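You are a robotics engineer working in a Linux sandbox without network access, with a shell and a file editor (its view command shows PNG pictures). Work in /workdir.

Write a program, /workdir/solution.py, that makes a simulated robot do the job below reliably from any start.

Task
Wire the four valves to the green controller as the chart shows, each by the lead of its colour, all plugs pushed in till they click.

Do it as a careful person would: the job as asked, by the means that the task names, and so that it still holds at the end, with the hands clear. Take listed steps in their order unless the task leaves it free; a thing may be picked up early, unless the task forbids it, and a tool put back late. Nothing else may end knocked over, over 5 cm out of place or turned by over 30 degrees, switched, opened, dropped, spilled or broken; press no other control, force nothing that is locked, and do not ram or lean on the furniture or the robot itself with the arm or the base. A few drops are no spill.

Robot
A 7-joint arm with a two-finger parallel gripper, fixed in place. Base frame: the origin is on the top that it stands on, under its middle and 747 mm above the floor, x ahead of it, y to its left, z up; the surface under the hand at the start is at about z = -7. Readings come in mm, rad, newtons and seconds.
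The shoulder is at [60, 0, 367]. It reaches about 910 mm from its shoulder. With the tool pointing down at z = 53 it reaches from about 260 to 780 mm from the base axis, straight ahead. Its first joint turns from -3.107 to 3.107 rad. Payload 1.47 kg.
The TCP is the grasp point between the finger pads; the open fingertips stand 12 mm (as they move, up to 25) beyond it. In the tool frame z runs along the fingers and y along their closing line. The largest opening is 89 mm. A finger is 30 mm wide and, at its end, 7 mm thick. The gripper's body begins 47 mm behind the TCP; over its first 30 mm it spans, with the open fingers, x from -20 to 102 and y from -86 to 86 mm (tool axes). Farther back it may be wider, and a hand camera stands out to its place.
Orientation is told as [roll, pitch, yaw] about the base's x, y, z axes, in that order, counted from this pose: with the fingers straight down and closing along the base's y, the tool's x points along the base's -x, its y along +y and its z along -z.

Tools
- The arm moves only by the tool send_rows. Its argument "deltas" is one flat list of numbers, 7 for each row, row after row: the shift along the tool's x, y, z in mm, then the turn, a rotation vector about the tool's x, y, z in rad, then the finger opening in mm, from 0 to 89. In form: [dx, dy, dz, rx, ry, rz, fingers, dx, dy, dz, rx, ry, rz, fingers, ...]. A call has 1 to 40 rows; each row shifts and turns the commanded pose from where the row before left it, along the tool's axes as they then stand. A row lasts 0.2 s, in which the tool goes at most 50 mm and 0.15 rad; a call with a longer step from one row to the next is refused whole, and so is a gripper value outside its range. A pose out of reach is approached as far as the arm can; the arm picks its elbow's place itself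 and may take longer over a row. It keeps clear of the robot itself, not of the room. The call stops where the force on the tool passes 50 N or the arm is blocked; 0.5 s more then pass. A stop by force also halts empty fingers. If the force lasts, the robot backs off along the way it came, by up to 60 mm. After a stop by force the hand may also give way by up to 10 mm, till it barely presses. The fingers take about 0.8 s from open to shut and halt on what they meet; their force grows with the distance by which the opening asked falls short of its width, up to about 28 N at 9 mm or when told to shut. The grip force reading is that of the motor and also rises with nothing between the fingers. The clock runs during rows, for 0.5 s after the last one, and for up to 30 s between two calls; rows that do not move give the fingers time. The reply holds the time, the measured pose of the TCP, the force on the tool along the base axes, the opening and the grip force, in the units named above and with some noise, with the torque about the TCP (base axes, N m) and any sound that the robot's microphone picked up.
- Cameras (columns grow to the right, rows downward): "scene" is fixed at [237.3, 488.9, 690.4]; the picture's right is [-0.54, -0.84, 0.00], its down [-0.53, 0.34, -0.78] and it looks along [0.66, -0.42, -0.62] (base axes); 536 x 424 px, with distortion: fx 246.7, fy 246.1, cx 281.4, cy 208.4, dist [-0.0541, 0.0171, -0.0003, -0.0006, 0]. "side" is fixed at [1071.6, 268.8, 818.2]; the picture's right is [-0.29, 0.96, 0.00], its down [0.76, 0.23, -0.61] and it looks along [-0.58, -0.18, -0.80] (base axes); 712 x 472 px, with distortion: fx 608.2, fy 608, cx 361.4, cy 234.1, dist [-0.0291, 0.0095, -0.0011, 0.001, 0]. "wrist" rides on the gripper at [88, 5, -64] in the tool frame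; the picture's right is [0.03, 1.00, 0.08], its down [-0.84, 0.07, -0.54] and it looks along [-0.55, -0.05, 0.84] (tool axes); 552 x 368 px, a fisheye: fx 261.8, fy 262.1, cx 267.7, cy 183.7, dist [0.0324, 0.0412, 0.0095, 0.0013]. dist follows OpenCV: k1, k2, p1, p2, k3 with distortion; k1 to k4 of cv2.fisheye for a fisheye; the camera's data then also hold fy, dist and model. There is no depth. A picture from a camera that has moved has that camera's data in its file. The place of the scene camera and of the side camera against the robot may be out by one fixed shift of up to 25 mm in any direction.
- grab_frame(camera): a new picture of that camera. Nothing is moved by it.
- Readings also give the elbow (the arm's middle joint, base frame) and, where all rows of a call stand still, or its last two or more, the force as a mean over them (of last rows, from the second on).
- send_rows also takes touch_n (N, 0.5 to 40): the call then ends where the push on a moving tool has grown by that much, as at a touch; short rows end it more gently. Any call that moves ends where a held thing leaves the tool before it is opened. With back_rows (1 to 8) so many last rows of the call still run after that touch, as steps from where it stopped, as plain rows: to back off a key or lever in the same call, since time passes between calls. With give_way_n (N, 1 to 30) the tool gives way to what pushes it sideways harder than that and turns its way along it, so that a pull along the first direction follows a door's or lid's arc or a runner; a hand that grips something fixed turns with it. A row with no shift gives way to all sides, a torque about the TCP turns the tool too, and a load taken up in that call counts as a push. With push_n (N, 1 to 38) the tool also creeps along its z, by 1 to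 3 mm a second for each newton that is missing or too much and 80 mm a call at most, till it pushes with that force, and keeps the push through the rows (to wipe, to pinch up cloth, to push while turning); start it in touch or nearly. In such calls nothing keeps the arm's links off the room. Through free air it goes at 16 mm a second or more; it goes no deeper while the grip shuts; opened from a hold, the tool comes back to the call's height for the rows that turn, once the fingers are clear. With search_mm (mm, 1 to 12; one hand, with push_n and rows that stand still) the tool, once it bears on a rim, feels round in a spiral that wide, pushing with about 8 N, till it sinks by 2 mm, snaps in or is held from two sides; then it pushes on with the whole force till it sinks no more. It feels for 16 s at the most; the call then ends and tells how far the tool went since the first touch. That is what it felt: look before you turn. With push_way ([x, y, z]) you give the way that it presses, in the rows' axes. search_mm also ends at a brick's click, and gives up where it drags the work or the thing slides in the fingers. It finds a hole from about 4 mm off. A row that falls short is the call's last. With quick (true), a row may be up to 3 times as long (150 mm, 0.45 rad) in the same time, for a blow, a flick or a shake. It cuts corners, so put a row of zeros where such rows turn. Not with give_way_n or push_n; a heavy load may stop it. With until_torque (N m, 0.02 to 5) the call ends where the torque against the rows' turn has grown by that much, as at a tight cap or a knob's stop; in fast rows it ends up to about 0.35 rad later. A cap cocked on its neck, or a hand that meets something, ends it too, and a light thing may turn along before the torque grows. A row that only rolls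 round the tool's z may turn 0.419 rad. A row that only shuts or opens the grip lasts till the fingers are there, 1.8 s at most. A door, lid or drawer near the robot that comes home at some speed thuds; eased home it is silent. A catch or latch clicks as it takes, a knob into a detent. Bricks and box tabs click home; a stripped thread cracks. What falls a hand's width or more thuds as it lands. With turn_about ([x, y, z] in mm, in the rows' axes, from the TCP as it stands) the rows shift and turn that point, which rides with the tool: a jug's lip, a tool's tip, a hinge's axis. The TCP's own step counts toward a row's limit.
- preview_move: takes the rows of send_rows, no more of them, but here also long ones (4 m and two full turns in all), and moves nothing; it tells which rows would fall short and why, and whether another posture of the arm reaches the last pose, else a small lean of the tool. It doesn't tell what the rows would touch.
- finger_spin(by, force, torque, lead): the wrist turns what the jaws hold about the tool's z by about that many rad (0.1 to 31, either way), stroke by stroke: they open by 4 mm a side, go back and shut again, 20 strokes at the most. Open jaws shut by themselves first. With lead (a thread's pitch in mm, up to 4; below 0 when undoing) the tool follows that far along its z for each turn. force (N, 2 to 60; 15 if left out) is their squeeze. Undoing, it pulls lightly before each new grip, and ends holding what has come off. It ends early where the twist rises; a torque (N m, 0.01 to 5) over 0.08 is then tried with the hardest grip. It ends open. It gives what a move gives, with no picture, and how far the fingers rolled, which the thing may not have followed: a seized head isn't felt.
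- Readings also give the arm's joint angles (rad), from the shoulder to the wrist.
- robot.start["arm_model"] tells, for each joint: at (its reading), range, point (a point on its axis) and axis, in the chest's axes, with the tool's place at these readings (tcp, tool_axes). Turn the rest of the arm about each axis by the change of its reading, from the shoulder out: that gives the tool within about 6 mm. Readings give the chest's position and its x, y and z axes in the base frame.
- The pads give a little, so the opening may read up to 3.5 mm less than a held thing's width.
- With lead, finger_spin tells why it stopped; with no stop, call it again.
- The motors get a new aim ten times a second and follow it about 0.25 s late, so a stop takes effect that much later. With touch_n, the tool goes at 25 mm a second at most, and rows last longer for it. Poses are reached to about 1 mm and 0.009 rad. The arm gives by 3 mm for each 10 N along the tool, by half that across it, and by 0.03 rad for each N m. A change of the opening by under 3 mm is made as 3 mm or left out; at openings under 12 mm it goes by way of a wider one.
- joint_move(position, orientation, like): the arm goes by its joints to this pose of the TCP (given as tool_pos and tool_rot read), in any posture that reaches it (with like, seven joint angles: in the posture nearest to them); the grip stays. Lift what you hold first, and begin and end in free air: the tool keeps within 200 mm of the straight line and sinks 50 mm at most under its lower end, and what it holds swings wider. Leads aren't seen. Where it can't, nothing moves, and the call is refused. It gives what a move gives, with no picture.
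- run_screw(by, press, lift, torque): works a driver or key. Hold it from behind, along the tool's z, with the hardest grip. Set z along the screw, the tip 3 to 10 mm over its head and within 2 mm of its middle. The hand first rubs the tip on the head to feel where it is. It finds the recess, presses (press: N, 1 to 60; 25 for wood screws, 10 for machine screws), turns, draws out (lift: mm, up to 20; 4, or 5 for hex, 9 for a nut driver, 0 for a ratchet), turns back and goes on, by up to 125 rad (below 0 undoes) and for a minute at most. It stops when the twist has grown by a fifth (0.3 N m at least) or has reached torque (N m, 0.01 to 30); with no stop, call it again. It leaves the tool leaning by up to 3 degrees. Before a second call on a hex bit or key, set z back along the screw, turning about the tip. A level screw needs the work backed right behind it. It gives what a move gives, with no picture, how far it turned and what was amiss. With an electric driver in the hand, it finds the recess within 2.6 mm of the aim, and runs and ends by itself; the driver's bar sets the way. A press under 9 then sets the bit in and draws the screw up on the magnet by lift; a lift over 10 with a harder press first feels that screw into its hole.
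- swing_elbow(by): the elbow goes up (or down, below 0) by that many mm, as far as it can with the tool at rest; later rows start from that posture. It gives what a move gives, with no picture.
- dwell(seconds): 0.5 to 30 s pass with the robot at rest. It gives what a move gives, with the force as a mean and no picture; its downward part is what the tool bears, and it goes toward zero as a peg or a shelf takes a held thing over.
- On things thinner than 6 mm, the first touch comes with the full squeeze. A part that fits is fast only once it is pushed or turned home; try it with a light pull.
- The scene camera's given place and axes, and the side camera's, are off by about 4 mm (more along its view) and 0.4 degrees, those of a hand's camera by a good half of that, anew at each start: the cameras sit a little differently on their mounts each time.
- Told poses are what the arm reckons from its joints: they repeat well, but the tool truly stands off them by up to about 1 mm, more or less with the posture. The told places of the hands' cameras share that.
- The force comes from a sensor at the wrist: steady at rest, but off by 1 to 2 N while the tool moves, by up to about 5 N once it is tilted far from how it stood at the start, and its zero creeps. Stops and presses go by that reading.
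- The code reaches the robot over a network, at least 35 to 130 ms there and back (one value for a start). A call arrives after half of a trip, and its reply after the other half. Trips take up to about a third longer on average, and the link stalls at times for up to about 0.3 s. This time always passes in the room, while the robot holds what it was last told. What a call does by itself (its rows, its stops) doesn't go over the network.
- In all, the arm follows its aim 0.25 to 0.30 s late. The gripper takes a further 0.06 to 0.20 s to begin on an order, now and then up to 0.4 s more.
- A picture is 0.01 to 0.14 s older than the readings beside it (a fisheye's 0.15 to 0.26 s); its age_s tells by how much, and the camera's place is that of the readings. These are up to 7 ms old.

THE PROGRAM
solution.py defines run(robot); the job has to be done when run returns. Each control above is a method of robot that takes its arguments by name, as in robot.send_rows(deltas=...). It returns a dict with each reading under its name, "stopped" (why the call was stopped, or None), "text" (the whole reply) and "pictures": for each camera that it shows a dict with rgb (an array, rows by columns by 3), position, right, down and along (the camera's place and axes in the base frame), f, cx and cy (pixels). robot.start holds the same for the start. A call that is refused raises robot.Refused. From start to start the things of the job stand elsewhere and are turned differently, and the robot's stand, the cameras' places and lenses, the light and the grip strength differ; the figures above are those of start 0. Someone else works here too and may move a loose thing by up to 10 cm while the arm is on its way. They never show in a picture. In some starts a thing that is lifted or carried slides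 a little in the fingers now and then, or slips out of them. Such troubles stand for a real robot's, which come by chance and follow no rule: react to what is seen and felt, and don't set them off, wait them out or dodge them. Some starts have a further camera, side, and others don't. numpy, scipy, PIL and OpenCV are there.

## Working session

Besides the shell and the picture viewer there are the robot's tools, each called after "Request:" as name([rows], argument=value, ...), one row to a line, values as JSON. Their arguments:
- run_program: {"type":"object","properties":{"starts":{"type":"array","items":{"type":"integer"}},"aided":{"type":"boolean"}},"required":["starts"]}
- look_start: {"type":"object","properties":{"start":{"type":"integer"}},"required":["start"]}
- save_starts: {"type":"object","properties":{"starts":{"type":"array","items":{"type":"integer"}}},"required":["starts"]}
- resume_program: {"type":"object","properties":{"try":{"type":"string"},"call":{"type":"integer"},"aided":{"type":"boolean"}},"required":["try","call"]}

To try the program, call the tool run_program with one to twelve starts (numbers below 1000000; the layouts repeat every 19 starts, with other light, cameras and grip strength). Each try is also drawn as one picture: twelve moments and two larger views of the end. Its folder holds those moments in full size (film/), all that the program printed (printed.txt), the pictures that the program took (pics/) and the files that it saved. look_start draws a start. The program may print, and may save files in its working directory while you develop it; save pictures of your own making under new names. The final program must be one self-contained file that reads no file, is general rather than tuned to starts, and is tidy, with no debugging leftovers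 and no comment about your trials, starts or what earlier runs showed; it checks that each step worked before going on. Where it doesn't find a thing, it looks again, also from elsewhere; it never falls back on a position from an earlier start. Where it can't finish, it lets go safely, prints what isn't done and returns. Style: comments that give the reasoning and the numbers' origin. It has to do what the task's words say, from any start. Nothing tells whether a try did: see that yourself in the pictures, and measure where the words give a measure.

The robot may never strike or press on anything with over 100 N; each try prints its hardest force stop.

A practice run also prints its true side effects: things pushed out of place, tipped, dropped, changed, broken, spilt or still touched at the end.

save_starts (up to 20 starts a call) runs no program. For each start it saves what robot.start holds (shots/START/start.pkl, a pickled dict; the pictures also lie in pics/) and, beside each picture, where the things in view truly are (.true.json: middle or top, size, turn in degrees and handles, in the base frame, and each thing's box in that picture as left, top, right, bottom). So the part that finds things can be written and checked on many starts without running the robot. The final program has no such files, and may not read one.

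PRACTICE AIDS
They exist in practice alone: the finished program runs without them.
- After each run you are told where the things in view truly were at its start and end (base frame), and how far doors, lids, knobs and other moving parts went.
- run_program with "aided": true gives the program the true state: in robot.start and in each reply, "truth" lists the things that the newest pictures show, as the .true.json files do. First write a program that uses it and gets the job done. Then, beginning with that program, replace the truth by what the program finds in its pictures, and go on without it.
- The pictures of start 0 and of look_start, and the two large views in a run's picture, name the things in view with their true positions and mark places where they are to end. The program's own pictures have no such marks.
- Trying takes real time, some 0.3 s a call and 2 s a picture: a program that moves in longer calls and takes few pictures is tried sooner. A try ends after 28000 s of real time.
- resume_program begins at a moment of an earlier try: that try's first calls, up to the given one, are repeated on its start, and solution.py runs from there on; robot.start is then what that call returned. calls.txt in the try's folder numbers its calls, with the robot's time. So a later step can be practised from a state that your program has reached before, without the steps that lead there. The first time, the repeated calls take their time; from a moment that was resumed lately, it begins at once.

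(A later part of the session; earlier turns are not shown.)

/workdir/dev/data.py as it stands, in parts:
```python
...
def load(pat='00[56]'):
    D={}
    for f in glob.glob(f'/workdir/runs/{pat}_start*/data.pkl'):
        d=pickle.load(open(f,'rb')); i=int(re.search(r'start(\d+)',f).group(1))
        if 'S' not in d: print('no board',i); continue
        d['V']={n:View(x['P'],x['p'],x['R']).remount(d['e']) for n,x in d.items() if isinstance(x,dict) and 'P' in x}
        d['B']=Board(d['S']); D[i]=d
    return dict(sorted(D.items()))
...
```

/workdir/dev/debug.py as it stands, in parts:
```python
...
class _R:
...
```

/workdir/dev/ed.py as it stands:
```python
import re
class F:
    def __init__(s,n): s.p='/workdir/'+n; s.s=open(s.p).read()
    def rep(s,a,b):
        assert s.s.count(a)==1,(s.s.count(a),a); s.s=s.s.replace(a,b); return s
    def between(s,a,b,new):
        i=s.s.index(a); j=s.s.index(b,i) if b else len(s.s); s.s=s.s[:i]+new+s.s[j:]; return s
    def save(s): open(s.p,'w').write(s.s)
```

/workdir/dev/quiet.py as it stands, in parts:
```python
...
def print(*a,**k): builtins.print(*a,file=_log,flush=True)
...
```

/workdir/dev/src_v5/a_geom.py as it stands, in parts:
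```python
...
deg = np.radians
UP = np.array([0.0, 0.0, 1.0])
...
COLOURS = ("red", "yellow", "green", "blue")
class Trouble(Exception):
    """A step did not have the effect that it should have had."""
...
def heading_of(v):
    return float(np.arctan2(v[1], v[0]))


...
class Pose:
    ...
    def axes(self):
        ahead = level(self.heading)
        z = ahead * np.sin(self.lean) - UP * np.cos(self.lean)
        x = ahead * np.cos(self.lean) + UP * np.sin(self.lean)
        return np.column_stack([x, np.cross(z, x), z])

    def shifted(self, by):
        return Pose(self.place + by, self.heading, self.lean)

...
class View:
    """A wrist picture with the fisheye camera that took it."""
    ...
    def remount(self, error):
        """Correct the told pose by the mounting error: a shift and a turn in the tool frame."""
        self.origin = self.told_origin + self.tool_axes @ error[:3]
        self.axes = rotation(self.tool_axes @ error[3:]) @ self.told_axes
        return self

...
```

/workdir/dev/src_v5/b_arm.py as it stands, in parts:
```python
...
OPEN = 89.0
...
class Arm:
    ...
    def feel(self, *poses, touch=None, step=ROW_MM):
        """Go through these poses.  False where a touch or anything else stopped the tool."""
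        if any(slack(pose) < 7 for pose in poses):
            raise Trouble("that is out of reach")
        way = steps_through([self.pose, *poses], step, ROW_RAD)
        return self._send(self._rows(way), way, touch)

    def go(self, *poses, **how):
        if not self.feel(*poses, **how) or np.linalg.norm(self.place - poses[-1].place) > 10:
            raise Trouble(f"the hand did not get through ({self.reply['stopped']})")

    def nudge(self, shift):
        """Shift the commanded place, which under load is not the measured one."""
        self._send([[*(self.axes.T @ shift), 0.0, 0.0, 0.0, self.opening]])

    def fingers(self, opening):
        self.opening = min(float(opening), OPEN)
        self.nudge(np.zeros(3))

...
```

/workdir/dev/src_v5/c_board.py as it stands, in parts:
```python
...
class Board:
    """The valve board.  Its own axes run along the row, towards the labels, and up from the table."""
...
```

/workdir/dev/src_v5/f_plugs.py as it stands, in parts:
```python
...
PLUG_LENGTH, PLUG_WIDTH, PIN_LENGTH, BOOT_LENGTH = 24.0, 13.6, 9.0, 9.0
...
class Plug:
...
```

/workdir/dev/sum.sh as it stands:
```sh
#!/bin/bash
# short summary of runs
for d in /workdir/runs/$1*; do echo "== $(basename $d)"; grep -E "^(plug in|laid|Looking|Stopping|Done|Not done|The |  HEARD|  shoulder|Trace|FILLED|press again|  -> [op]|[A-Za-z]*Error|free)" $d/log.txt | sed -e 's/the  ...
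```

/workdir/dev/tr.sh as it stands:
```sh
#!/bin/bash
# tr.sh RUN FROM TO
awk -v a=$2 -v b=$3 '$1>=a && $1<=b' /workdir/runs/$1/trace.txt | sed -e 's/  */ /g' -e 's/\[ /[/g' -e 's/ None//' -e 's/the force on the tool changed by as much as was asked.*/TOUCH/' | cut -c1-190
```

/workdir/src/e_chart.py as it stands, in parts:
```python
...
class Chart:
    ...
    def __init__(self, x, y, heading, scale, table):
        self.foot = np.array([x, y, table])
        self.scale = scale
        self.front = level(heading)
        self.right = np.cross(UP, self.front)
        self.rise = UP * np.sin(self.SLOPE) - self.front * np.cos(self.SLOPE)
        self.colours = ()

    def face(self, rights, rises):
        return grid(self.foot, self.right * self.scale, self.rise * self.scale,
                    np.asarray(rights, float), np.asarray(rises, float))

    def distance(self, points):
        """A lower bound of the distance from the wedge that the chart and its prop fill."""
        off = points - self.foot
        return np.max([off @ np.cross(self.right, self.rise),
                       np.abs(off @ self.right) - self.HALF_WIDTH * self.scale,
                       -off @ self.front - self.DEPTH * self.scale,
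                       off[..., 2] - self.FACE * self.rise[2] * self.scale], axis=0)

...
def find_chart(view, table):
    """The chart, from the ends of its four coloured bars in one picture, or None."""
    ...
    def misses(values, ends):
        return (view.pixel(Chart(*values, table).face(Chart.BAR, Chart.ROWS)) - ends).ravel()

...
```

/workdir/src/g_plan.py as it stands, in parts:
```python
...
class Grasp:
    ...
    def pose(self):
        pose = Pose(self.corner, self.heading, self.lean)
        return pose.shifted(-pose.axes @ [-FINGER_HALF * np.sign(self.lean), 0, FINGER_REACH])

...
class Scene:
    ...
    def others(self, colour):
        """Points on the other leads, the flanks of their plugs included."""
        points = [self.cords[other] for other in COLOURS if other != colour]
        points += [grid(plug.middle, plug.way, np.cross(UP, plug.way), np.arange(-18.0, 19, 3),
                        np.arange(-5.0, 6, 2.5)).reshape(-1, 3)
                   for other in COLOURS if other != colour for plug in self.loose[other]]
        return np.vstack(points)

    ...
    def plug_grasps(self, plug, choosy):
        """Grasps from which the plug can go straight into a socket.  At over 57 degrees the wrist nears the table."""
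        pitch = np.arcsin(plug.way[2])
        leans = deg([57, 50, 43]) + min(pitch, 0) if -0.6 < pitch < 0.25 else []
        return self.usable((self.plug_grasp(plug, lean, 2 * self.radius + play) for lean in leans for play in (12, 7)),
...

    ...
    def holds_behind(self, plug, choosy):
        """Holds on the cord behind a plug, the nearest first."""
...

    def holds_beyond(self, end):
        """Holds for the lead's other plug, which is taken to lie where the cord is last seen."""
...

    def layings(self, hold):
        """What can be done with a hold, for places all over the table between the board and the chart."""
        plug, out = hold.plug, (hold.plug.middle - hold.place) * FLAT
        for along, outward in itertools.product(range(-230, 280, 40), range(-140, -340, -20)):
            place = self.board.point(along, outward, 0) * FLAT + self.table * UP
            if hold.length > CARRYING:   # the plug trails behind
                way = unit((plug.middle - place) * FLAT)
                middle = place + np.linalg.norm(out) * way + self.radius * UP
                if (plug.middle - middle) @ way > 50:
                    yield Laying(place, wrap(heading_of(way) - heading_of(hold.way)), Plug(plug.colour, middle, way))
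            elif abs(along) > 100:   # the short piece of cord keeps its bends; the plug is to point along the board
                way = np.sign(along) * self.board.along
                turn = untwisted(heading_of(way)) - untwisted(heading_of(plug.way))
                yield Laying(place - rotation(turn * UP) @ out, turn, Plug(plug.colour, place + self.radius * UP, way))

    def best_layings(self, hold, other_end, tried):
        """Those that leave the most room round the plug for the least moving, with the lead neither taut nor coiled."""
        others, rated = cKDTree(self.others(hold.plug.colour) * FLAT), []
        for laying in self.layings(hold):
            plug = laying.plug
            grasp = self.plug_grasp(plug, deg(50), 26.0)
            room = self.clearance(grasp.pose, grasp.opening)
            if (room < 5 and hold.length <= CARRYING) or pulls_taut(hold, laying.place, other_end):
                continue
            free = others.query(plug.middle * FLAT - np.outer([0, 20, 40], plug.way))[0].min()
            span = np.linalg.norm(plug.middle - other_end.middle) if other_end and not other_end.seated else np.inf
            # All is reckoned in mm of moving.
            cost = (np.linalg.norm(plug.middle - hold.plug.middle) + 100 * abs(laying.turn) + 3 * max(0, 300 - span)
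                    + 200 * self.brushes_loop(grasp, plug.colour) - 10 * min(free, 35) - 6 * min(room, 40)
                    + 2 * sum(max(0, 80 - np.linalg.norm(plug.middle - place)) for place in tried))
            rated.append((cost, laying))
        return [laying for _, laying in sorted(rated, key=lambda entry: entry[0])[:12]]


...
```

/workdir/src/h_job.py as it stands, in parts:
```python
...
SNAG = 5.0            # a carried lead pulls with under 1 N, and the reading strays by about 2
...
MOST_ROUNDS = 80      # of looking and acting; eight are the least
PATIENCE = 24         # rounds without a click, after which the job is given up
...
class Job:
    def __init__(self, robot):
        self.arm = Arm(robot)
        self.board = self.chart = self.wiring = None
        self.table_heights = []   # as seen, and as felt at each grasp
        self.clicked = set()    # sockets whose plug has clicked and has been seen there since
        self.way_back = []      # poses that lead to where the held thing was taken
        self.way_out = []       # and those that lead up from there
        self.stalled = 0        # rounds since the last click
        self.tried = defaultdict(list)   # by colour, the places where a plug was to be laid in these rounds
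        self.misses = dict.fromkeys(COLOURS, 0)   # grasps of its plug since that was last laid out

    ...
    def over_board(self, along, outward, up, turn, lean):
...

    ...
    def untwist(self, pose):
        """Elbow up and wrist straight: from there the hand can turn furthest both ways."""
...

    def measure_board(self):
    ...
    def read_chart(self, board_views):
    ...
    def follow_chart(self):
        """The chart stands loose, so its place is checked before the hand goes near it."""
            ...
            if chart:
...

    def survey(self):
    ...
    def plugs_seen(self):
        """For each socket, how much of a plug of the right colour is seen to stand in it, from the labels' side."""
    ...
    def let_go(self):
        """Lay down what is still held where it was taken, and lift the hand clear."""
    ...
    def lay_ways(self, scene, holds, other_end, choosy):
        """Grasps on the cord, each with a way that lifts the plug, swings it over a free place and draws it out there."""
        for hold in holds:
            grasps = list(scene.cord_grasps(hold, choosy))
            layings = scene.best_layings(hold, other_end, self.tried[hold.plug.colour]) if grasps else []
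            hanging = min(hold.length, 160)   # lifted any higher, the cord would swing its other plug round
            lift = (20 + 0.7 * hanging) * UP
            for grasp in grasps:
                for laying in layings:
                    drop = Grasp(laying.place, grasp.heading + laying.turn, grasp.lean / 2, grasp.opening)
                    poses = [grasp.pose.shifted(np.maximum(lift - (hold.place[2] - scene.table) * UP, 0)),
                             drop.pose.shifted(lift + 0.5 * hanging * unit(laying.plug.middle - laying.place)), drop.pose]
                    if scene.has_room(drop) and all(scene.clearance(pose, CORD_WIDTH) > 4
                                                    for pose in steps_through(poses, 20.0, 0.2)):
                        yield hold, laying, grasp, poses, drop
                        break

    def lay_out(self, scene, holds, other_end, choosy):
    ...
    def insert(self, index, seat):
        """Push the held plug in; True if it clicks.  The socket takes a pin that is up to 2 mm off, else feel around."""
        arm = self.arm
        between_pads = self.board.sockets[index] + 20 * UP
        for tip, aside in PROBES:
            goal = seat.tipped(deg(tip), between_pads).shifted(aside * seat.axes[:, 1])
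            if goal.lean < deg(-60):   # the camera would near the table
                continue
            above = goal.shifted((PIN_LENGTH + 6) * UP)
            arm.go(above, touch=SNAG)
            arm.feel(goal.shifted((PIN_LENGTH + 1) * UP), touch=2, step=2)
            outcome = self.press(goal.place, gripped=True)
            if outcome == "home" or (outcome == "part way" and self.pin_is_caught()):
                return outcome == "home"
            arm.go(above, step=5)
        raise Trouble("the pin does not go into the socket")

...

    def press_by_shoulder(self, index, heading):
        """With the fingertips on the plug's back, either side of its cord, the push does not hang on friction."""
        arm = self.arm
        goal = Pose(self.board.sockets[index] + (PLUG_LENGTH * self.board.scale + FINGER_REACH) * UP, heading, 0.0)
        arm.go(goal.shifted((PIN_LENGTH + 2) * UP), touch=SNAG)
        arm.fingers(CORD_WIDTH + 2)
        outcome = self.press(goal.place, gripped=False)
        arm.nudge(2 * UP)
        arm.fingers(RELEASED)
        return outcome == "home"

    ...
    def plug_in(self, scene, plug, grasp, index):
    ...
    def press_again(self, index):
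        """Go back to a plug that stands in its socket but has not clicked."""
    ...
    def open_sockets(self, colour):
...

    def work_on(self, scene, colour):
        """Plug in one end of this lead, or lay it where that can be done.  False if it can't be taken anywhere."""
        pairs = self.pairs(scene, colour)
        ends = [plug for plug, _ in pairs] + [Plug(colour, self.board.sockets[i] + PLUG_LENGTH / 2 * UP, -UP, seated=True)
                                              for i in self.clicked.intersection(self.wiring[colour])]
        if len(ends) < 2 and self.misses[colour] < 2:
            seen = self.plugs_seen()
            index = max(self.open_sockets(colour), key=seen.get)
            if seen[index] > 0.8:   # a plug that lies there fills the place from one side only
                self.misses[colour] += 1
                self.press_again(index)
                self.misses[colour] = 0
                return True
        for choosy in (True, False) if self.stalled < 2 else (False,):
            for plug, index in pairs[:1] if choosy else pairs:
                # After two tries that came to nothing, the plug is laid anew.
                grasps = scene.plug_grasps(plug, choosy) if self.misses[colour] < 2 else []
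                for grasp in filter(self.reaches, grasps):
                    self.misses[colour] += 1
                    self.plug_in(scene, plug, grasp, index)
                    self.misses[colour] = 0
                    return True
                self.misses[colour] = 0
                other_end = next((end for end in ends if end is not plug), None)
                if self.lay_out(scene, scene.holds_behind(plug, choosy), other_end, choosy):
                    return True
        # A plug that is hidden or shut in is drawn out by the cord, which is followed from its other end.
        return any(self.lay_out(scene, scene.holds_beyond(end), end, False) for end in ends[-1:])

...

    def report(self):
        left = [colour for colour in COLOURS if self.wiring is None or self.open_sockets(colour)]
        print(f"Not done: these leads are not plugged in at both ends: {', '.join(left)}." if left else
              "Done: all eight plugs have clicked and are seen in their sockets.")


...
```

View /tmp/m.png

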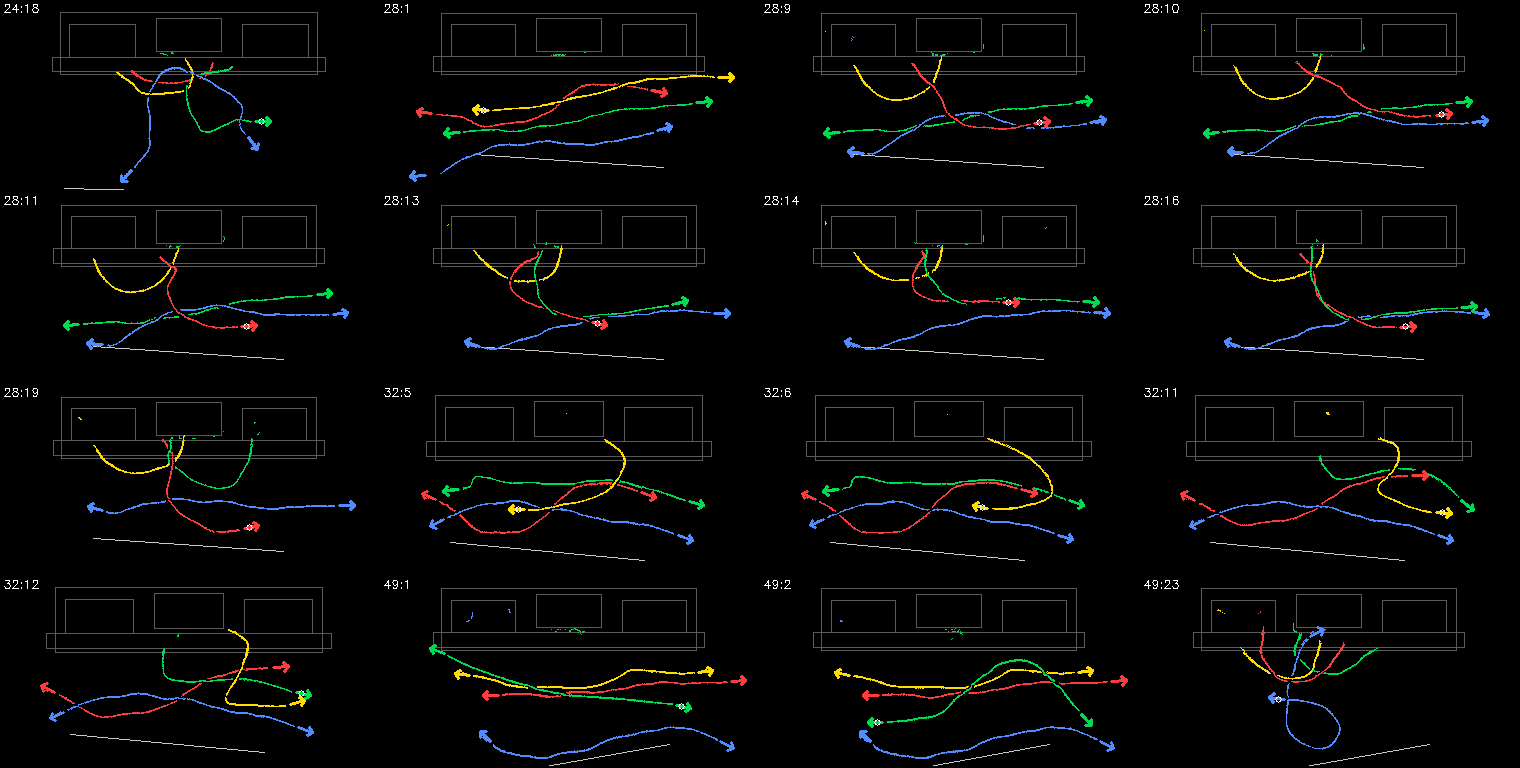

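```bash
cd /workdir/dev && python3 - <<'EOF'
from ed import F
g=F('src/g_plan.py')
g.rep('''        """Points on the other leads, the flanks of their plugs included."""''','''        """Points on the other leads, and up to 3 mm beside their plugs: a finger that grazes one may wedge on it."""''')
g.rep("np.arange(-5.0, 6, 2.5)).reshape(-1, 3)","np.arange(-10.0, 11, 2.5)).reshape(-1, 3)")
g.rep("+ 2 * sum(max(0, 80 - np.linalg.norm(plug.middle - place)) for place in tried))","+ 1.5 * sum(max(0, 160 - np.linalg.norm(plug.middle - place)) for place in tried))")
g.rep('''    def layings(self, hold):''','''    def setting_down(self, hold, place):
        """Where the fingertips let go of a cord: on the table, but above any plug that they might land on."""
        plugs = [plug for plugs in self.loose.values() for plug in plugs if plug is not hold.plug]
        return place + (PLUG_WIDTH + 3) * UP * any(np.linalg.norm(plug.middle - place) < 70 for plug in plugs)

    def layings(self, hold):''')
g.save()
f=F('src/h_job.py')
f.rep("drop = Grasp(laying.place, grasp.heading + laying.turn, grasp.lean / 2, grasp.opening)","""drop = Grasp(scene.setting_down(hold, laying.place), grasp.heading + laying.turn, grasp.lean / 2,
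                                 grasp.opening)""")
f.between('''            if outcome == "home" or (outcome == "part way"''','    def press_by_shoulder','''            if outcome == "part way" and not self.pin_is_caught():
                raise Trouble("the plug has slid in the fingers beside its socket")
            if outcome != "on the rim":
                return outcome == "home"
            arm.go(above, step=5)
        raise Trouble("the pin does not go into the socket")

    def pin_is_caught(self):
        """A pin in its socket lets the hand follow a sideways shift by a fifth.  A loose one must not be let go here."""
        arm, places = self.arm, []
        aside = arm.axes[:, 1]
        for shift in (2.5, -5.0, 2.5):
            arm.nudge(shift * aside)
            places.append(arm.place @ aside)
        return places[0] - places[1] < 2.2

''')
f.between('    def work_on(self','    def report(self)','''    def ends(self, scene, colour):
        """The lead's plugs, as far as they are seen loose or known to be seated."""
        return [plug for plug, _ in self.pairs(scene, colour)] + [
            Plug(colour, self.board.sockets[index] + PLUG_LENGTH / 2 * UP, -UP, seated=True)
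            for index in self.wiring[colour] if index in self.clicked]

    def try_pressing(self, scene, colour):
        """A plug that is neither loose nor has clicked may stand in its socket."""
        if len(self.ends(scene, colour)) == 2 or self.misses[colour] >= 2:
            return False
        seen = self.plugs_seen()
        index = max(self.open_sockets(colour), key=seen.get)
        if seen[index] < 0.9:   # a plug that only lies there does not fill the place from all sides
            return False
        self.misses[colour] += 1
        self.press_again(index)
        return True

    def try_plugging(self, scene, pairs, choosy):
        for plug, index in pairs:
            if self.misses[plug.colour] >= 2:   # then it is laid anew first
                continue
            for grasp in filter(self.reaches, scene.plug_grasps(plug, choosy)):
                self.misses[plug.colour] += 1
                self.plug_in(scene, plug, grasp, index)
                return True
        return False

    def try_laying(self, scene, pairs, choosy):
        for plug, _ in pairs:
            self.misses[plug.colour] = 0
            other_end = next((end for end in self.ends(scene, plug.colour) if end is not plug), None)
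            if self.lay_out(scene, scene.holds_behind(plug, choosy), other_end, choosy):
                return True
        return False

    def try_drawing_out(self, scene, colour):
        """A plug that is hidden or shut in is drawn out by the cord, which is followed from its other end."""
        return any(self.lay_out(scene, scene.holds_beyond(end), end, False) for end in self.ends(scene, colour)[-1:])

    def act(self, scene, colours):
        """Do the best thing that can be done: for the first lead, if that is easy; else whatever gets a plug in."""
        if self.try_pressing(scene, colours[0]):
            return
        pairs = [self.pairs(scene, colour) for colour in colours]
        if self.stalled < 2 and (self.try_plugging(scene, pairs[0][:1 + self.stalled], choosy=True)
                                 or self.try_laying(scene, pairs[0][:1], choosy=True)):
            return
        if self.try_plugging(scene, itertools.chain(*pairs), choosy=False):
            return
        for colour, its_pairs in zip(colours, pairs):
            if self.try_laying(scene, its_pairs, choosy=False) or self.try_drawing_out(scene, colour):
                return
        raise Trouble("no lead can be taken as it lies")

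    def wire(self):
        order, everything = [], set(range(len(self.board.sockets)))
        for _ in range(MOST_ROUNDS):
            before = set(self.clicked)
            try:
                scene = self.survey()
                # Finished leads loop out over the table, so the plugs that lie nearest to the board go first.
                order = order or sorted(COLOURS, key=lambda colour: min(
                    (self.board.distance(plug.middle) for plug in scene.loose[colour]), default=np.inf))
                # A lead that gives trouble for four rounds waits for the next, which may be in its way.
                self.act(scene, np.roll(list(filter(self.open_sockets, order)), -(self.stalled // 4)).tolist())
            except Trouble as trouble:
                print(f"Looking again: {trouble}.")
                self.let_go()
            self.stalled += 1
            for index in self.clicked - before:
                order.sort(key=lambda colour: index not in self.wiring[colour])   # its other end comes next
                self.stalled = self.misses[order[0]] = 0
                self.tried.clear()
            if self.clicked == everything:
                self.clicked = {index for index, share in self.plugs_seen().items() if share > 0.3}   # cords hide parts
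            if self.clicked == everything or self.stalled == PATIENCE:
                return

    def push_chart_back(self):
        """A cord that has caught in the chart drags it towards the board.  Push it back, corner by corner."""
        arm = self.arm
        for _ in range(4):
            self.untwist(self.over_board(80, -100, 280, 0, 0))
            self.follow_chart()
            ahead = (self.chart.corners - self.chart_at_first.corners) @ self.chart.front
            if ahead.max() < 20:
                return
            here, there = self.chart.corners[ahead.argmax()], self.chart_at_first.corners[ahead.argmax()]
            # At the foot, where it cannot tip, and with the hand leaning clear of its face.
            push = Grasp(here + 15 * self.chart.front + 10 * UP, heading_of(self.chart.front), deg(-10), 0.0)
            arm.opening = 0.0
            arm.go(push.pose.shifted(170 * UP))
            arm.go(push.pose, touch=SNAG)
            arm.feel(replace(push, corner=there + 10 * UP).pose, touch=2 * SNAG)
            arm.go(arm.pose.shifted(210 * UP), touch=SNAG)
            arm.fingers(OPEN)

    def do(self):
        self.wiring = self.read_chart(self.measure_board())
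        self.chart_at_first = self.chart
        self.wire()
        self.push_chart_back()

''')
f.rep("self.board = self.chart = self.wiring = None","self.board = self.chart = self.chart_at_first = self.wiring = None")
f.save()
F('src/e_chart.py').rep('''        self.colours = ()
''','''        self.corners = self.face([-160, 160], [0])[0]   # of its foot, less a good finger's width
        self.colours = ()
''').save()
EOF
cd .. && cat > dev/t_free.py <<'EOF'

def run(robot):
    import pickle
    J=Job(_R(robot)); arm=J.arm; j=pickle.load(open('/workdir/runs/021_start42/job.pkl','rb'))
    J.board=Board(j['S']); arm.mount_error=j['e']; J.wiring=j['wiring']
    d=pickle.load(open('/workdir/runs/021_start42/v009.pkl','rb')); v=View(d['P'],d['p'],d['R']).remount(d['e'])
    J.chart=J.chart_at_first=find_chart(v,J.board.origin[2])
    try: J.push_chart_back()
    except Trouble as t: print(t); J.let_go()
EOF
./build.sh dev/quiet.py dev/debug.py dev/t_free.py
```

```text
(no output)
```

Request:
resume_program(try="021_start42", call=840)

```text
start 42: the program ran to its end; ended at 1585 s after 8 calls; force stops 2, the hardest at 83 N; side effects: none; picture: runs/024_start42/film.png
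truly, at the start (base frame, mm): red lead middle [577.0, -72.0, -5.0]; red plug middle [852.0, -107.0, 0.0], turned -93.0 degrees; red plug middle [302.0, -46.0, 0.0], turned 14.0 degrees; blue lead middle [601.0, -129.0, -3.0]; blue plug middle [872.0, -146.0, 0.0], turned -83.0 degrees; blue plug middle [330.0, -87.0, 0.0], turned 98.0 degrees; yellow lead middle [482.0, -28.0, -5.0]; yellow plug middle [754.0, -32.0, 0.0], turned -75.0 degrees; yellow plug middle [215.0, 38.0, 0.0], turned -110.0 degrees; green lead middle [400.0, -16.0, -3.0]; green plug middle [624.0, -115.0, 0.0], turned 131.0 degrees; green plug middle [173.0, 23.0, 1.0], turned 133.0 degrees; wiring chart middle [461.0, -275.0, 126.0], turned -171.0 degrees
truly, at the end (base frame, mm): red lead middle [451.0, 35.0, 105.0]; red plug middle [556.0, 123.0, 63.0], turned -92.0 degrees; red plug middle [343.0, 129.0, 91.0], turned 133.0 degrees; blue lead middle [524.0, -94.0, -3.0]; blue plug middle [789.0, -83.0, 0.0], turned -93.0 degrees; blue plug middle [252.0, -107.0, 0.0], turned -74.0 degrees; yellow lead middle [385.0, 52.0, 83.0]; yellow plug middle [485.0, 127.0, 63.0], turned -93.0 degrees; yellow plug middle [253.0, 134.0, 89.0], turned 171.0 degrees; green lead middle [507.0, 0.0, 49.0]; green plug middle [698.0, -46.0, 0.0], turned -69.0 degrees; green plug middle [449.0, 129.0, 64.0], turned 41.0 degrees; wiring chart middle [419.0, -270.0, 126.0], turned -162.0 degrees
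```

```bash
cd /workdir/dev && python3 - <<'EOF'
from ed import F
f=F('src/h_job.py')
f.between('            # At the foot, where it cannot tip','            arm.opening = 0.0\n            arm.go(push','''            # At the foot, so that it cannot tip; with the camera along it, clear of both the chart and the valves.
            push = Grasp(here + 25 * self.chart.front + 10 * UP, heading_of(-self.chart.right), deg(15), 0.0)
''').save()
EOF
cd ..; ./build.sh dev/quiet.py dev/debug.py
```

```text
(no output)
```

Request:
run_program(starts=[61,80,43,47,51,68])

```text
start 61: the program ran to its end; ended at 2356 s after 1417 calls; force stops 0; side effects: none; picture: runs/025_start61/film.png
truly, at the start (base frame, mm): red lead middle [577.0, -72.0, -5.0]; red plug middle [852.0, -107.0, 0.0], turned -93.0 degrees; red plug middle [302.0, -46.0, 0.0], turned 14.0 degrees; blue lead middle [601.0, -129.0, -3.0]; blue plug middle [872.0, -146.0, 0.0], turned -83.0 degrees; blue plug middle [330.0, -87.0, 0.0], turned 98.0 degrees; yellow lead middle [482.0, -28.0, -5.0]; yellow plug middle [754.0, -32.0, 0.0], turned -75.0 degrees; yellow plug middle [215.0, 38.0, 0.0], turned -110.0 degrees; green lead middle [400.0, -16.0, -3.0]; green plug middle [624.0, -115.0, 0.0], turned 131.0 degrees; green plug middle [173.0, 23.0, 1.0], turned 133.0 degrees
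truly, at the end (base frame, mm): red lead middle [437.0, 53.0, 65.0]; red plug middle [556.0, 123.0, 63.0], turned -92.0 degrees; red plug middle [343.0, 129.0, 89.0], turned 59.0 degrees; blue lead middle [603.0, -61.0, 39.0]; blue plug middle [764.0, -135.0, 0.0], turned 90.0 degrees; blue plug middle [520.0, 125.0, 63.0], turned 75.0 degrees; yellow lead middle [385.0, 55.0, 74.0]; yellow plug middle [485.0, 127.0, 63.0], turned -93.0 degrees; yellow plug middle [254.0, 134.0, 89.0], turned 172.0 degrees; green lead middle [620.0, -89.0, 38.0]; green plug middle [533.0, -83.0, 0.0], turned 43.0 degrees; green plug middle [690.0, 13.0, 3.0], turned -9.0 degrees; wiring chart middle [450.0, -296.0, 126.0], turned -163.0 degrees

start 80: the program ran to its end; ended at 1995 s after 1037 calls; force stops 1, the hardest at 55 N; side effects: none; picture: runs/025_start80/film.png
truly, at the start (base frame, mm): red lead middle [577.0, -72.0, -5.0]; red plug middle [852.0, -107.0, 0.0], turned -93.0 degrees; red plug middle [302.0, -46.0, 0.0], turned 14.0 degrees; blue lead middle [601.0, -129.0, -3.0]; blue plug middle [872.0, -146.0, 0.0], turned -83.0 degrees; blue plug middle [330.0, -87.0, 0.0], turned 98.0 degrees; yellow lead middle [482.0, -28.0, -5.0]; yellow plug middle [754.0, -32.0, 0.0], turned -75.0 degrees; yellow plug middle [215.0, 38.0, 0.0], turned -110.0 degrees; green lead middle [400.0, -16.0, -3.0]; green plug middle [624.0, -115.0, 0.0], turned 131.0 degrees; green plug middle [173.0, 23.0, 1.0], turned 133.0 degrees; wiring chart middle [461.0, -275.0, 126.0], turned -171.0 degrees
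truly, at the end (base frame, mm): red lead middle [504.0, 98.0, 97.0]; red plug middle [556.0, 124.0, 63.0], turned -94.0 degrees; red plug middle [343.0, 129.0, 89.0], turned 132.0 degrees; blue lead middle [647.0, 34.0, 84.0]; blue plug middle [750.0, 109.0, 89.0], turned -98.0 degrees; blue plug middle [520.0, 124.0, 66.0], turned 43.0 degrees; yellow lead middle [381.0, 45.0, 89.0]; yellow plug middle [484.0, 127.0, 63.0], turned -93.0 degrees; yellow plug middle [254.0, 134.0, 89.0], turned 161.0 degrees; green lead middle [516.0, 52.0, 92.0]; green plug middle [661.0, 113.0, 89.0], turned -7.0 degrees; green plug middle [449.0, 129.0, 63.0], turned 76.0 degrees; wiring chart middle [400.0, -273.0, 126.0], turned -156.0 degrees

start 43: the program ran to its end; ended at 1336 s after 745 calls; force stops 0; side effects: none; picture: runs/025_start43/film.png
truly, at the start (base frame, mm): red lead middle [421.0, -90.0, 6.0]; red plug middle [676.0, -112.0, 7.0], turned -85.0 degrees; red plug middle [196.0, 52.0, 7.0], turned 44.0 degrees; blue lead middle [412.0, -137.0, 3.0]; blue plug middle [678.0, -156.0, 7.0], turned 112.0 degrees; blue plug middle [172.0, -212.0, 7.0], turned 155.0 degrees; yellow lead middle [431.0, -83.0, 2.0]; yellow plug middle [664.0, -40.0, 7.0], turned 138.0 degrees; yellow plug middle [169.0, -44.0, 7.0], turned 91.0 degrees; green lead middle [533.0, -143.0, 2.0]; green plug middle [813.0, -102.0, 7.0], turned 99.0 degrees; green plug middle [253.0, -185.0, 7.0], turned 98.0 degrees
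truly, at the end (base frame, mm): red lead middle [468.0, 30.0, 94.0]; red plug middle [555.0, 111.0, 66.0], turned 85.0 degrees; red plug middle [355.0, 114.0, 90.0], turned 22.0 degrees; blue lead middle [648.0, 35.0, 88.0]; blue plug middle [739.0, 99.0, 90.0], turned 153.0 degrees; blue plug middle [521.0, 112.0, 66.0], turned 142.0 degrees; yellow lead middle [409.0, 35.0, 99.0]; yellow plug middle [488.0, 113.0, 66.0], turned -50.0 degrees; yellow plug middle [270.0, 117.0, 90.0], turned 58.0 degrees; green lead middle [596.0, 36.0, 91.0]; green plug middle [654.0, 102.0, 91.0], turned 86.0 degrees; green plug middle [454.0, 114.0, 66.0], turned -89.0 degrees; wiring chart middle [430.0, -336.0, 139.0], turned 176.0 degrees

start 47: the program ran to its end; ended at 1175 s after 658 calls; force stops 0; side effects: none; picture: runs/025_start47/film.png
truly, at the start (base frame, mm): red lead middle [444.0, 37.0, -6.0]; red plug middle [696.0, 98.0, -2.0], turned -98.0 degrees; red plug middle [187.0, -8.0, -2.0], turned -94.0 degrees; blue lead middle [450.0, -56.0, -6.0]; blue plug middle [720.0, 18.0, -2.0], turned -65.0 degrees; blue plug middle [190.0, -151.0, -2.0], turned -84.0 degrees; yellow lead middle [563.0, 108.0, -6.0]; yellow plug middle [835.0, 146.0, -2.0], turned -77.0 degrees; yellow plug middle [292.0, 63.0, -2.0], turned -77.0 degrees; green lead middle [527.0, 18.0, -6.0]; green plug middle [800.0, 88.0, -2.0], turned -74.0 degrees; green plug middle [252.0, -47.0, -2.0], turned -75.0 degrees; wiring chart middle [523.0, -180.0, 124.0], turned -177.0 degrees
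truly, at the end (base frame, mm): red lead middle [428.0, 107.0, 71.0]; red plug middle [535.0, 204.0, 57.0], turned -129.0 degrees; red plug middle [339.0, 176.0, 81.0], turned 97.0 degrees; blue lead middle [607.0, 124.0, 96.0]; blue plug middle [716.0, 221.0, 80.0], turned 110.0 degrees; blue plug middle [502.0, 200.0, 56.0], turned -66.0 degrees; yellow lead middle [397.0, 100.0, 73.0]; yellow plug middle [469.0, 196.0, 57.0], turned -66.0 degrees; yellow plug middle [256.0, 166.0, 81.0], turned 97.0 degrees; green lead middle [536.0, 111.0, 74.0]; green plug middle [633.0, 211.0, 81.0], turned -115.0 degrees; green plug middle [436.0, 192.0, 57.0], turned 97.0 degrees; wiring chart middle [523.0, -180.0, 124.0], turned -177.0 degrees

start 51: the program ran to its end; ended at 977 s after 562 calls; force stops 0; side effects: none; picture: runs/025_start51/film.png
truly, at the start (base frame, mm): red lead middle [440.0, -64.0, 4.0]; red plug middle [667.0, -57.0, 7.0], turned 150.0 degrees; red plug middle [207.0, -39.0, 7.0], turned -110.0 degrees; blue lead middle [496.0, -82.0, 3.0]; blue plug middle [769.0, -145.0, 7.0], turned -112.0 degrees; blue plug middle [232.0, -98.0, 7.0], turned -145.0 degrees; yellow lead middle [570.0, -3.0, 3.0]; yellow plug middle [841.0, 11.0, 7.0], turned -86.0 degrees; yellow plug middle [301.0, -41.0, 7.0], turned -161.0 degrees; green lead middle [522.0, -19.0, 3.0]; green plug middle [797.0, -67.0, 7.0], turned 74.0 degrees; green plug middle [253.0, -25.0, 7.0], turned -84.0 degrees
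truly, at the end (base frame, mm): red lead middle [423.0, 45.0, 99.0]; red plug middle [571.0, 122.0, 68.0], turned -138.0 degrees; red plug middle [363.0, 123.0, 94.0], turned 87.0 degrees; blue lead middle [639.0, 33.0, 112.0]; blue plug middle [762.0, 112.0, 93.0], turned 123.0 degrees; blue plug middle [536.0, 123.0, 68.0], turned -136.0 degrees; yellow lead middle [402.0, 55.0, 119.0]; yellow plug middle [501.0, 124.0, 68.0], turned -93.0 degrees; yellow plug middle [275.0, 126.0, 94.0], turned -5.0 degrees; green lead middle [572.0, 40.0, 74.0]; green plug middle [674.0, 114.0, 93.0], turned 177.0 degrees; green plug middle [466.0, 125.0, 68.0], turned 107.0 degrees; wiring chart middle [449.0, -272.0, 136.0], turned 174.0 degrees

start 68: the program ran to its end; ended at 1125 s after 634 calls; force stops 0; side effects: none; picture: runs/025_start68/film.png
truly, at the start (base frame, mm): red lead middle [596.0, -78.0, 0.0]; red plug middle [870.0, -88.0, 4.0], turned -81.0 degrees; red plug middle [321.0, -65.0, 4.0], turned -84.0 degrees; blue lead middle [561.0, -194.0, 0.0]; blue plug middle [831.0, -226.0, 4.0], turned -123.0 degrees; blue plug middle [299.0, -154.0, 4.0], turned -143.0 degrees; yellow lead middle [530.0, -51.0, 0.0]; yellow plug middle [800.0, -58.0, 4.0], turned 95.0 degrees; yellow plug middle [263.0, -11.0, 4.0], turned -117.0 degrees; green lead middle [547.0, -87.0, 1.0]; green plug middle [811.0, -151.0, 4.0], turned 110.0 degrees; green plug middle [287.0, 20.0, 4.0], turned -104.0 degrees; wiring chart middle [515.0, -323.0, 121.0], turned -175.0 degrees
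truly, at the end (base frame, mm): red lead middle [450.0, 14.0, 110.0]; red plug middle [561.0, 98.0, 63.0], turned -97.0 degrees; red plug middle [363.0, 113.0, 87.0], turned 102.0 degrees; blue lead middle [642.0, -7.0, 120.0]; blue plug middle [741.0, 76.0, 87.0], turned -66.0 degrees; blue plug middle [528.0, 102.0, 63.0], turned 83.0 degrees; yellow lead middle [382.0, 22.0, 103.0]; yellow plug middle [495.0, 105.0, 63.0], turned -95.0 degrees; yellow plug middle [280.0, 122.0, 87.0], turned 144.0 degrees; green lead middle [546.0, 6.0, 92.0]; green plug middle [658.0, 84.0, 87.0], turned -6.0 degrees; green plug middle [461.0, 108.0, 63.0], turned 24.0 degrees; wiring chart middle [515.0, -323.0, 121.0], turned -175.0 degrees
```

```bash
cd /workdir; dev/sum.sh 025
```

```text
== 025_start43
+r5|lay|+r1|lay|+y0|lay|+y3|lay|+g2|+g6|+b4|lay|+b7|F|Done|
== 025_start47
+r1|rim|+r5|+g2|+g6|lay|+y0|lay|+y3|rim|lay*2|+b7|+b4|F|Done|
== 025_start51
lay*2|+g2|+g6|+r1|+r5|+y3|+y0|+b7|+b4|F|Done|
== 025_start61
+y3|lay|+y0|+r5|+r1|!the hand did not get through (None).|lay|+r1|+b4|free: chart [-26. 23. 0.] 106|!TOUCH;|free: chart [50. 11. 0.] 102|lay|free: chart [-132. -5. 0.] 125|lay|free: chart [-33. -12. 0.] 132|!no lead can be taken as it lies.|F|!no lead can be taken as it lies.|F|!no lead can be taken as it lies.|F|!no lead can be taken as it lies.|F|!no lead can be taken as it lies.*5|F|!no lead can be taken as it lies.|F|!no lead can be taken as it lies.|F|!no lead can be taken as it lies.|F|!no lead can be taken as it lies.*5|F|+g2|rim*2|part way|free: caught False call 1292|!the plug has slid in the fingers beside its socket.|!0.0 not one cord.|lay|free: chart [23. 2. 0.] 127|!no lead can be taken as it lies.|free: chart [ 8. -6. 0.] 125|free: chart [ 14. -11. 0.]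 122|Not done: these leads are not plugged in at both ends: green, blue.|
== 025_start68
lay|+g6|lay|+g2|rim*2|+y3|+y0|+r5|+r1|rim*2|lay|+b4|+b7|F|Done|
== 025_start80
+y3|lay|+y0|lay|+g6|+g2|+r5|+r1|lay|free: chart [-66. 1. 0.] 109|lay|free: chart [-0. 0. 0.] 109|+b4|!the blue plug has slipped in the fingers.|+b4|part way|free: caught True call 620|shoulder|lay*3|!TOUCH;|free: chart [-25. 10. 0.] 115|lay*2|free: chart [19. 4. 0.] 113|lay*2|free: chart [-39. 3. 0.] 120|+b7|F|free: chart [ 6. -6. 0.] 119|free: chart [ 15. -14. 0.] 115|Done|
```

```bash
cd /workdir; cp -r src dev/src_v6; dev/tr.sh 025_start80 616 660 | sed 's/q \[[^]]*\]//' | cut -c1-170
```

```text
616 1139.4 [520.6 141.4 84.4] [87. -33.] F [8.5 4.33 6.88] w 14.7  
617 1140.7 [520.7 141.3 84.5] [87. -32.] F [7.21 4.92 2.89] w 14.7  
618 1141.9 [521. 141.3 84.4] [87. -33.] F [2.27 4.15 4.72] w 14.7  
619 1143.1 [520.3 141.3 84.6] [87. -32.] F [11.18 4.61 1.41] w 14.7  
620 1144.3 [520.5 141.2 84.6] [87. -32.] F [7.42 4.55 2.63] w 14.7  
621 1146.1 [520.5 141.3 84.6] [87. -32.] F [1.24 2.1 1.78] w 20.5  
622 1148.5 [517.4 124.2 113.7] [87. -0.] F [1.09 2.01 1.67] w 20.5  
623 1150.2 [517.5 123.9 113.9] [87. -0.] F [1.38 1.89 1.64] w 5.3  
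624 1151.4 [519.8 125.4 112.6] [87. -0.] F [0.86 1.7 1.95] w 5.3  
625 1152.6 [519.6 125.2 111.6] [87. -0.] F [0.85 1.87 1.96] w 5.3  
626 1153.8 [520.8 125.6 109.7] [87. -0.] F [0.65 1.75 2.2 ] w 5.3  
627 1155.0 [520.8 125.7 108.6] [87. -0.] F [0.73 1.81 1.91] w 5.3  
628 1156.2 [521. 126.1 107.6] [87. -0.] F [0.49 1.7 4.32] w 4.4  
629 1157.4 [520.9 126.1 107.6] [87. -0.] F [1.14 2.09 5.45] w 3.9  
630 1158.7 [521. 125.9 107.5] [87. -0.] F [0.85 3.02 8.99] w 3.9  
631 1159.9 [521. 125.8 107.5] [87. -0.] F [-0.08 2.52 11.44] w 3.9  
632 1161.1 [521. 125.7 107.5] [87. -0.] F [-0.01 2.44 15.04] w 3.9  
633 1162.3 [521.1 125.7 107.5] [87. -0.] F [-0.77 1.98 17.5 ] w 3.9  
634 1163.5 [520.9 126.1 107.4] [87. -0.] F [-0.27 1.23 21.05] w 3.9  
635 1164.7 [520.9 126.1 107.4] [87. -0.] F [-0.21 2.22 22.55] w 3.9  
636 1165.9 [521. 126.3 107.3] [87. -0.] F [-1.15 1.6 26.6 ] w 3.9  
637 1167.1 [521.1 126. 107.3] [87. -0.] F [-1.3 2.07 28.52] w 3.9  
638 1168.3 [520.8 126. 107.2] [87. 0.] F [-0.53 1.82 30.1 ] w 3.9  
639 1169.5 [521.1 125. 107.4] [87. -0.] F [-1.95 1.42 33.35] w 4.8  stopped in row 3: the force on the tool passed its limit at 55 N (the readings ar
640 1170.7 [521.6 125.1 107.4] [87. -0.] F [-0.02 0.45 7.1 ] w 5.3  
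641 1171.9 [521. 125. 107.4] [87. -0.] F [1.68 0.74 4.56] w 4.8  
642 1173.1 [520.4 125.4 108.4] [87. -0.] F [1.62 1.5 0.83] w 5.3  
643 1174.5 [520.4 125.5 108.3] [87. -0.] F [1.26 1.99 1.34] w 21.2  
644 1177.8 [522.7 174.9 134.8] [87. -33.] F [1.01 1.9 1.61] w 21.2  
645 1180.4 [523.1 174.9 239.6] [87. 0.] F [1.09 2.11 1.88] w 21.2  
646 1182.4 [575.2 -27.9 242.8] [87. -0.] F [1.26 1.61 1.8 ] w 88.8  
647 1184.5 [574.8 -27.2 242.2] [87. 0.] F [1.2 2. 1.5] w 88.8  
648 1187.0 [525.5 -24.8 242.1] [87. -50.] F [1. 2.02 1.85] w 88.8  
649 1188.0 [525.5 -24.8 242. ] [87. -50.] F [1.13 2.12 1.66] w 88.8  
651 1191.3 [384.9 -17.3 242.6] [87. 25.] F [1.35 2.1 1.72] w 88.8  
652 1192.4 [384.9 -17.3 242.5] [87. 25.] F [1.49 2.06 1.7 ] w 88.8  
654 1194.3 [316.5 -165. 242.3] [87. 25.] F [1.13 1.7 1.45] w 88.8  
655 1195.3 [316.6 -164.8 242.3] [87. 25.] F [1.42 2.19 1.43] w 88.8  
657 1198.2 [692.2 -182.2 241.7] [87. 25.] F [1.99 1.98 1.83] w 88.8  
658 1199.3 [692.1 -182.2 241.6] [87. 25.] F [1.42 2.08 1.47] w 88.8  
660 1201.2 [625.2 -30.1 242.7] [87. 25.] F [1.16 2.18 1.43] w 88.8  
```

```bash
cd /workdir && for d in runs/01[1345]* runs/02[15]*; do n=$(grep -c "^  shoulder" $d/log.txt); if [ $n -gt 0 ]; then echo "== $d"; awk '/^plug in/{p=$0} /^  shoulder/{s=1; print substr(p,1,20)} s&&/push/{a[++k]=$0} s&&/->/{for(i=k-2;i<=k;i++) print a[i]; print; s=0; k=0}' $d/log.txt | sed -e 's/  */ /g' -e 's/\[ /[/g' | tr '\n' '|' ; echo; fi; done | cut -c1-520
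```

```text
== runs/011_start1
plug in yellow 0 [27| push [0.41 0.65 3.19] [-1.99 -0.51 15.57] 6.0 | push [0.11 -0.25 0.29] [-1.45 -0.17 14.02] 6.0 heard: snap| push [-0.19 -0.05 -0.61] [-1.11 -0.32 13.72] 6.0 | -> home|
== runs/011_start2
plug in blue 7 [808| push [0.52 0.63 -0.39] [-8.74 -1.14 37.32] 5.4 | push [0.92 0.63 -0.49] [-10.33 0.81 40.67] 6.1 | push [0.92 0.63 -0.49] [-10.19 0.54 43.24] 6.1 | -> home|plug in blue 7 [808| push [0.72 0.73 -0.39] [-10.08 3.14 38.82] 5.4 | push [0.62 0.83 -0.39] [-9.9 2.94 41.29] 5.4 | push [0.72 0.73 -0.39] [-11.07 4.5 46.31] 6.1 | -> home|
== runs/011_start6
plug in red 5 [834.| push [0.64 0.25 2.48] [-2.45 -0.04 20.81] 5.1 | push [-0.26 -0.85 -1.22] [-1.02 0.1 18.57] 5.1 heard: snap| push [-0.16 -0.75 -1.32] [-1.13 -0.92 18.88] 5.1 | -> home|
== runs/013_start37
plug in yellow 3 [76| push [0.66 0.65 5.89] [-2.6 0.45 33.31] 7.9 | push [-1.14 -3.25 1.79] [-0.82 -2.31 0.42] 7.9 heard: snap| push [-0.64 -2.85 1.89] [-2.43 -2.61 3.61] 7.9 | -> home|plug in red 5 [677. | push [0.78 0.57 3.48] [-0.7 -1.12 12.04] 6.8 | push [0.18 0.07 2.08] [-0.29 -0.33 12.14] 6.8 heard: snap| push [0.38 0.17 1.18] [-0.31 -0.31 12.98] 6.8 | -> home|plug in red 1 [350. | push [-0.35 -0. 0.5 ] [-0.03 0.03 0.17] 6.8 | push [-0.15 -0.2 -1.5 ] [-0.06 0.05 0.08] 6.8 | push [0.05 -0.2 -3.2 ] [-0.06 0.11 
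== runs/014_start31
plug in red 1 [290. | push [-0.59 0.59 -0.45] [0.15 -0.08 -0.04] 6.9 | push [0.11 -0.11 -1.55] [0.03 -0.11 0.11] 6.9 | push [-0.09 -0.01 -2.75] [0.29 -0.04 0.12] 6.9 | -> part way|plug in red 1 [290. | push [0.11 -0.01 0.85] [0.12 -0.21 0.18] 5.6 | push [0.01 0.09 -0.75] [0.06 -0.27 0.25] 5.6 | push [-0.09 0.09 -2.85] [0.15 -0.22 0.21] 5.6 | -> part way|plug in blue 4 [302.| push [0.32 0.54 1.86] [-3.81 -1.36 18.97] 2.8 | push [0.02 0.74 0.86] [-3.7 -0.96 19.47] 2.8 heard: snap| push [1.92 0.54 2.66] [-3.31 -0.86 2
== runs/014_start32
plug in blue 4 [284.| push [0.28 0.51 3.57] [-0.72 -0.27 14.49] 6.5 | push [-0.02 -0.09 0.97] [-0.19 -0.64 13.16] 6.5 heard: snap| push [-0.12 -0.39 -0.33] [-0.14 -0.18 13.23] 6.5 | -> home|
== runs/014_start36
plug in red 1 [297. | push [0.01 0.23 3.38] [-2.3 -0.99 20.53] 2.8 | push [-0.29 -0.27 0.48] [-2.46 -0.45 17.88] 2.8 heard: snap| push [-0.69 -0.27 -0.42] [-3.4 -1.43 18.92] 2.8 | -> home|
== runs/015_start25
plug in red 5 [834.| push [0.73 0.2 3. ] [-2.38 0.21 21.55] 4.8 | push [0.33 -0.3 -0.8 ] [-0.89 -0.09 17.01] 4.8 heard: snap| push [0.33 -0.8 -0.9 ] [-1.47 -0.24 19.59] 4.8 | -> home|
== runs/021_start41
plug in red 1 [221. | push [0.63 0.3 3.43] [-2.81 -1.59 24.07] 4.3 | push [-0.17 -0. -0.07] [-1.8 -0.9 19.07] 4.7 heard: snap| push [0.13 0.1 -0.17] [-2.69 -2.08 22.36] 4.7 | -> home|
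== runs/021_start46
plug in yellow 3 [7| push [1.01 0.48 6.43] [-1.13 -0.45 21.42] 7.1 | push [0.61 0.18 3.63] [-0.21 0.8 19.97] 7.1 heard: snap| push [0.51 0.08 3.63] [-0.11 0.77 21.24] 7.1 | -> home|
== runs/021_start49
plug in blue 4 [298| push [0.46 -0.41 0.31] [0.15 -0.1 -0.07] 6.0 | push [-0.34 0.29 -0.99] [0.3 0.01 0.13] 6.0 | push [-0.14 0.39 -2.89] [0.33 -0.14 0.2 ] 6.0 | -> part way|plug in blue 4 [298| push [0.76 -0.41 1.01] [-0.14 -0.21 0.15] 6.0 | push [-0.64 0.09 -0.49] [-0.03 -0.25 0.09] 6.0 | push [0.36 0.79 -2.79] [-0.17 -0.07 0.19] 6.0 | -> part way|
== runs/025_start80
plug in blue 4 [258.| push [0.3 0.52 1.94] [-1.91 -0.07 28.46] 3.9 | push [0.6 -0.48 2.14] [-3.33 -0.47 31.71] 4.8 heard: snap| push [1.1 -0.38 2.14] [-1.4 -1.44 5.46] 5.3 | -> home|
```

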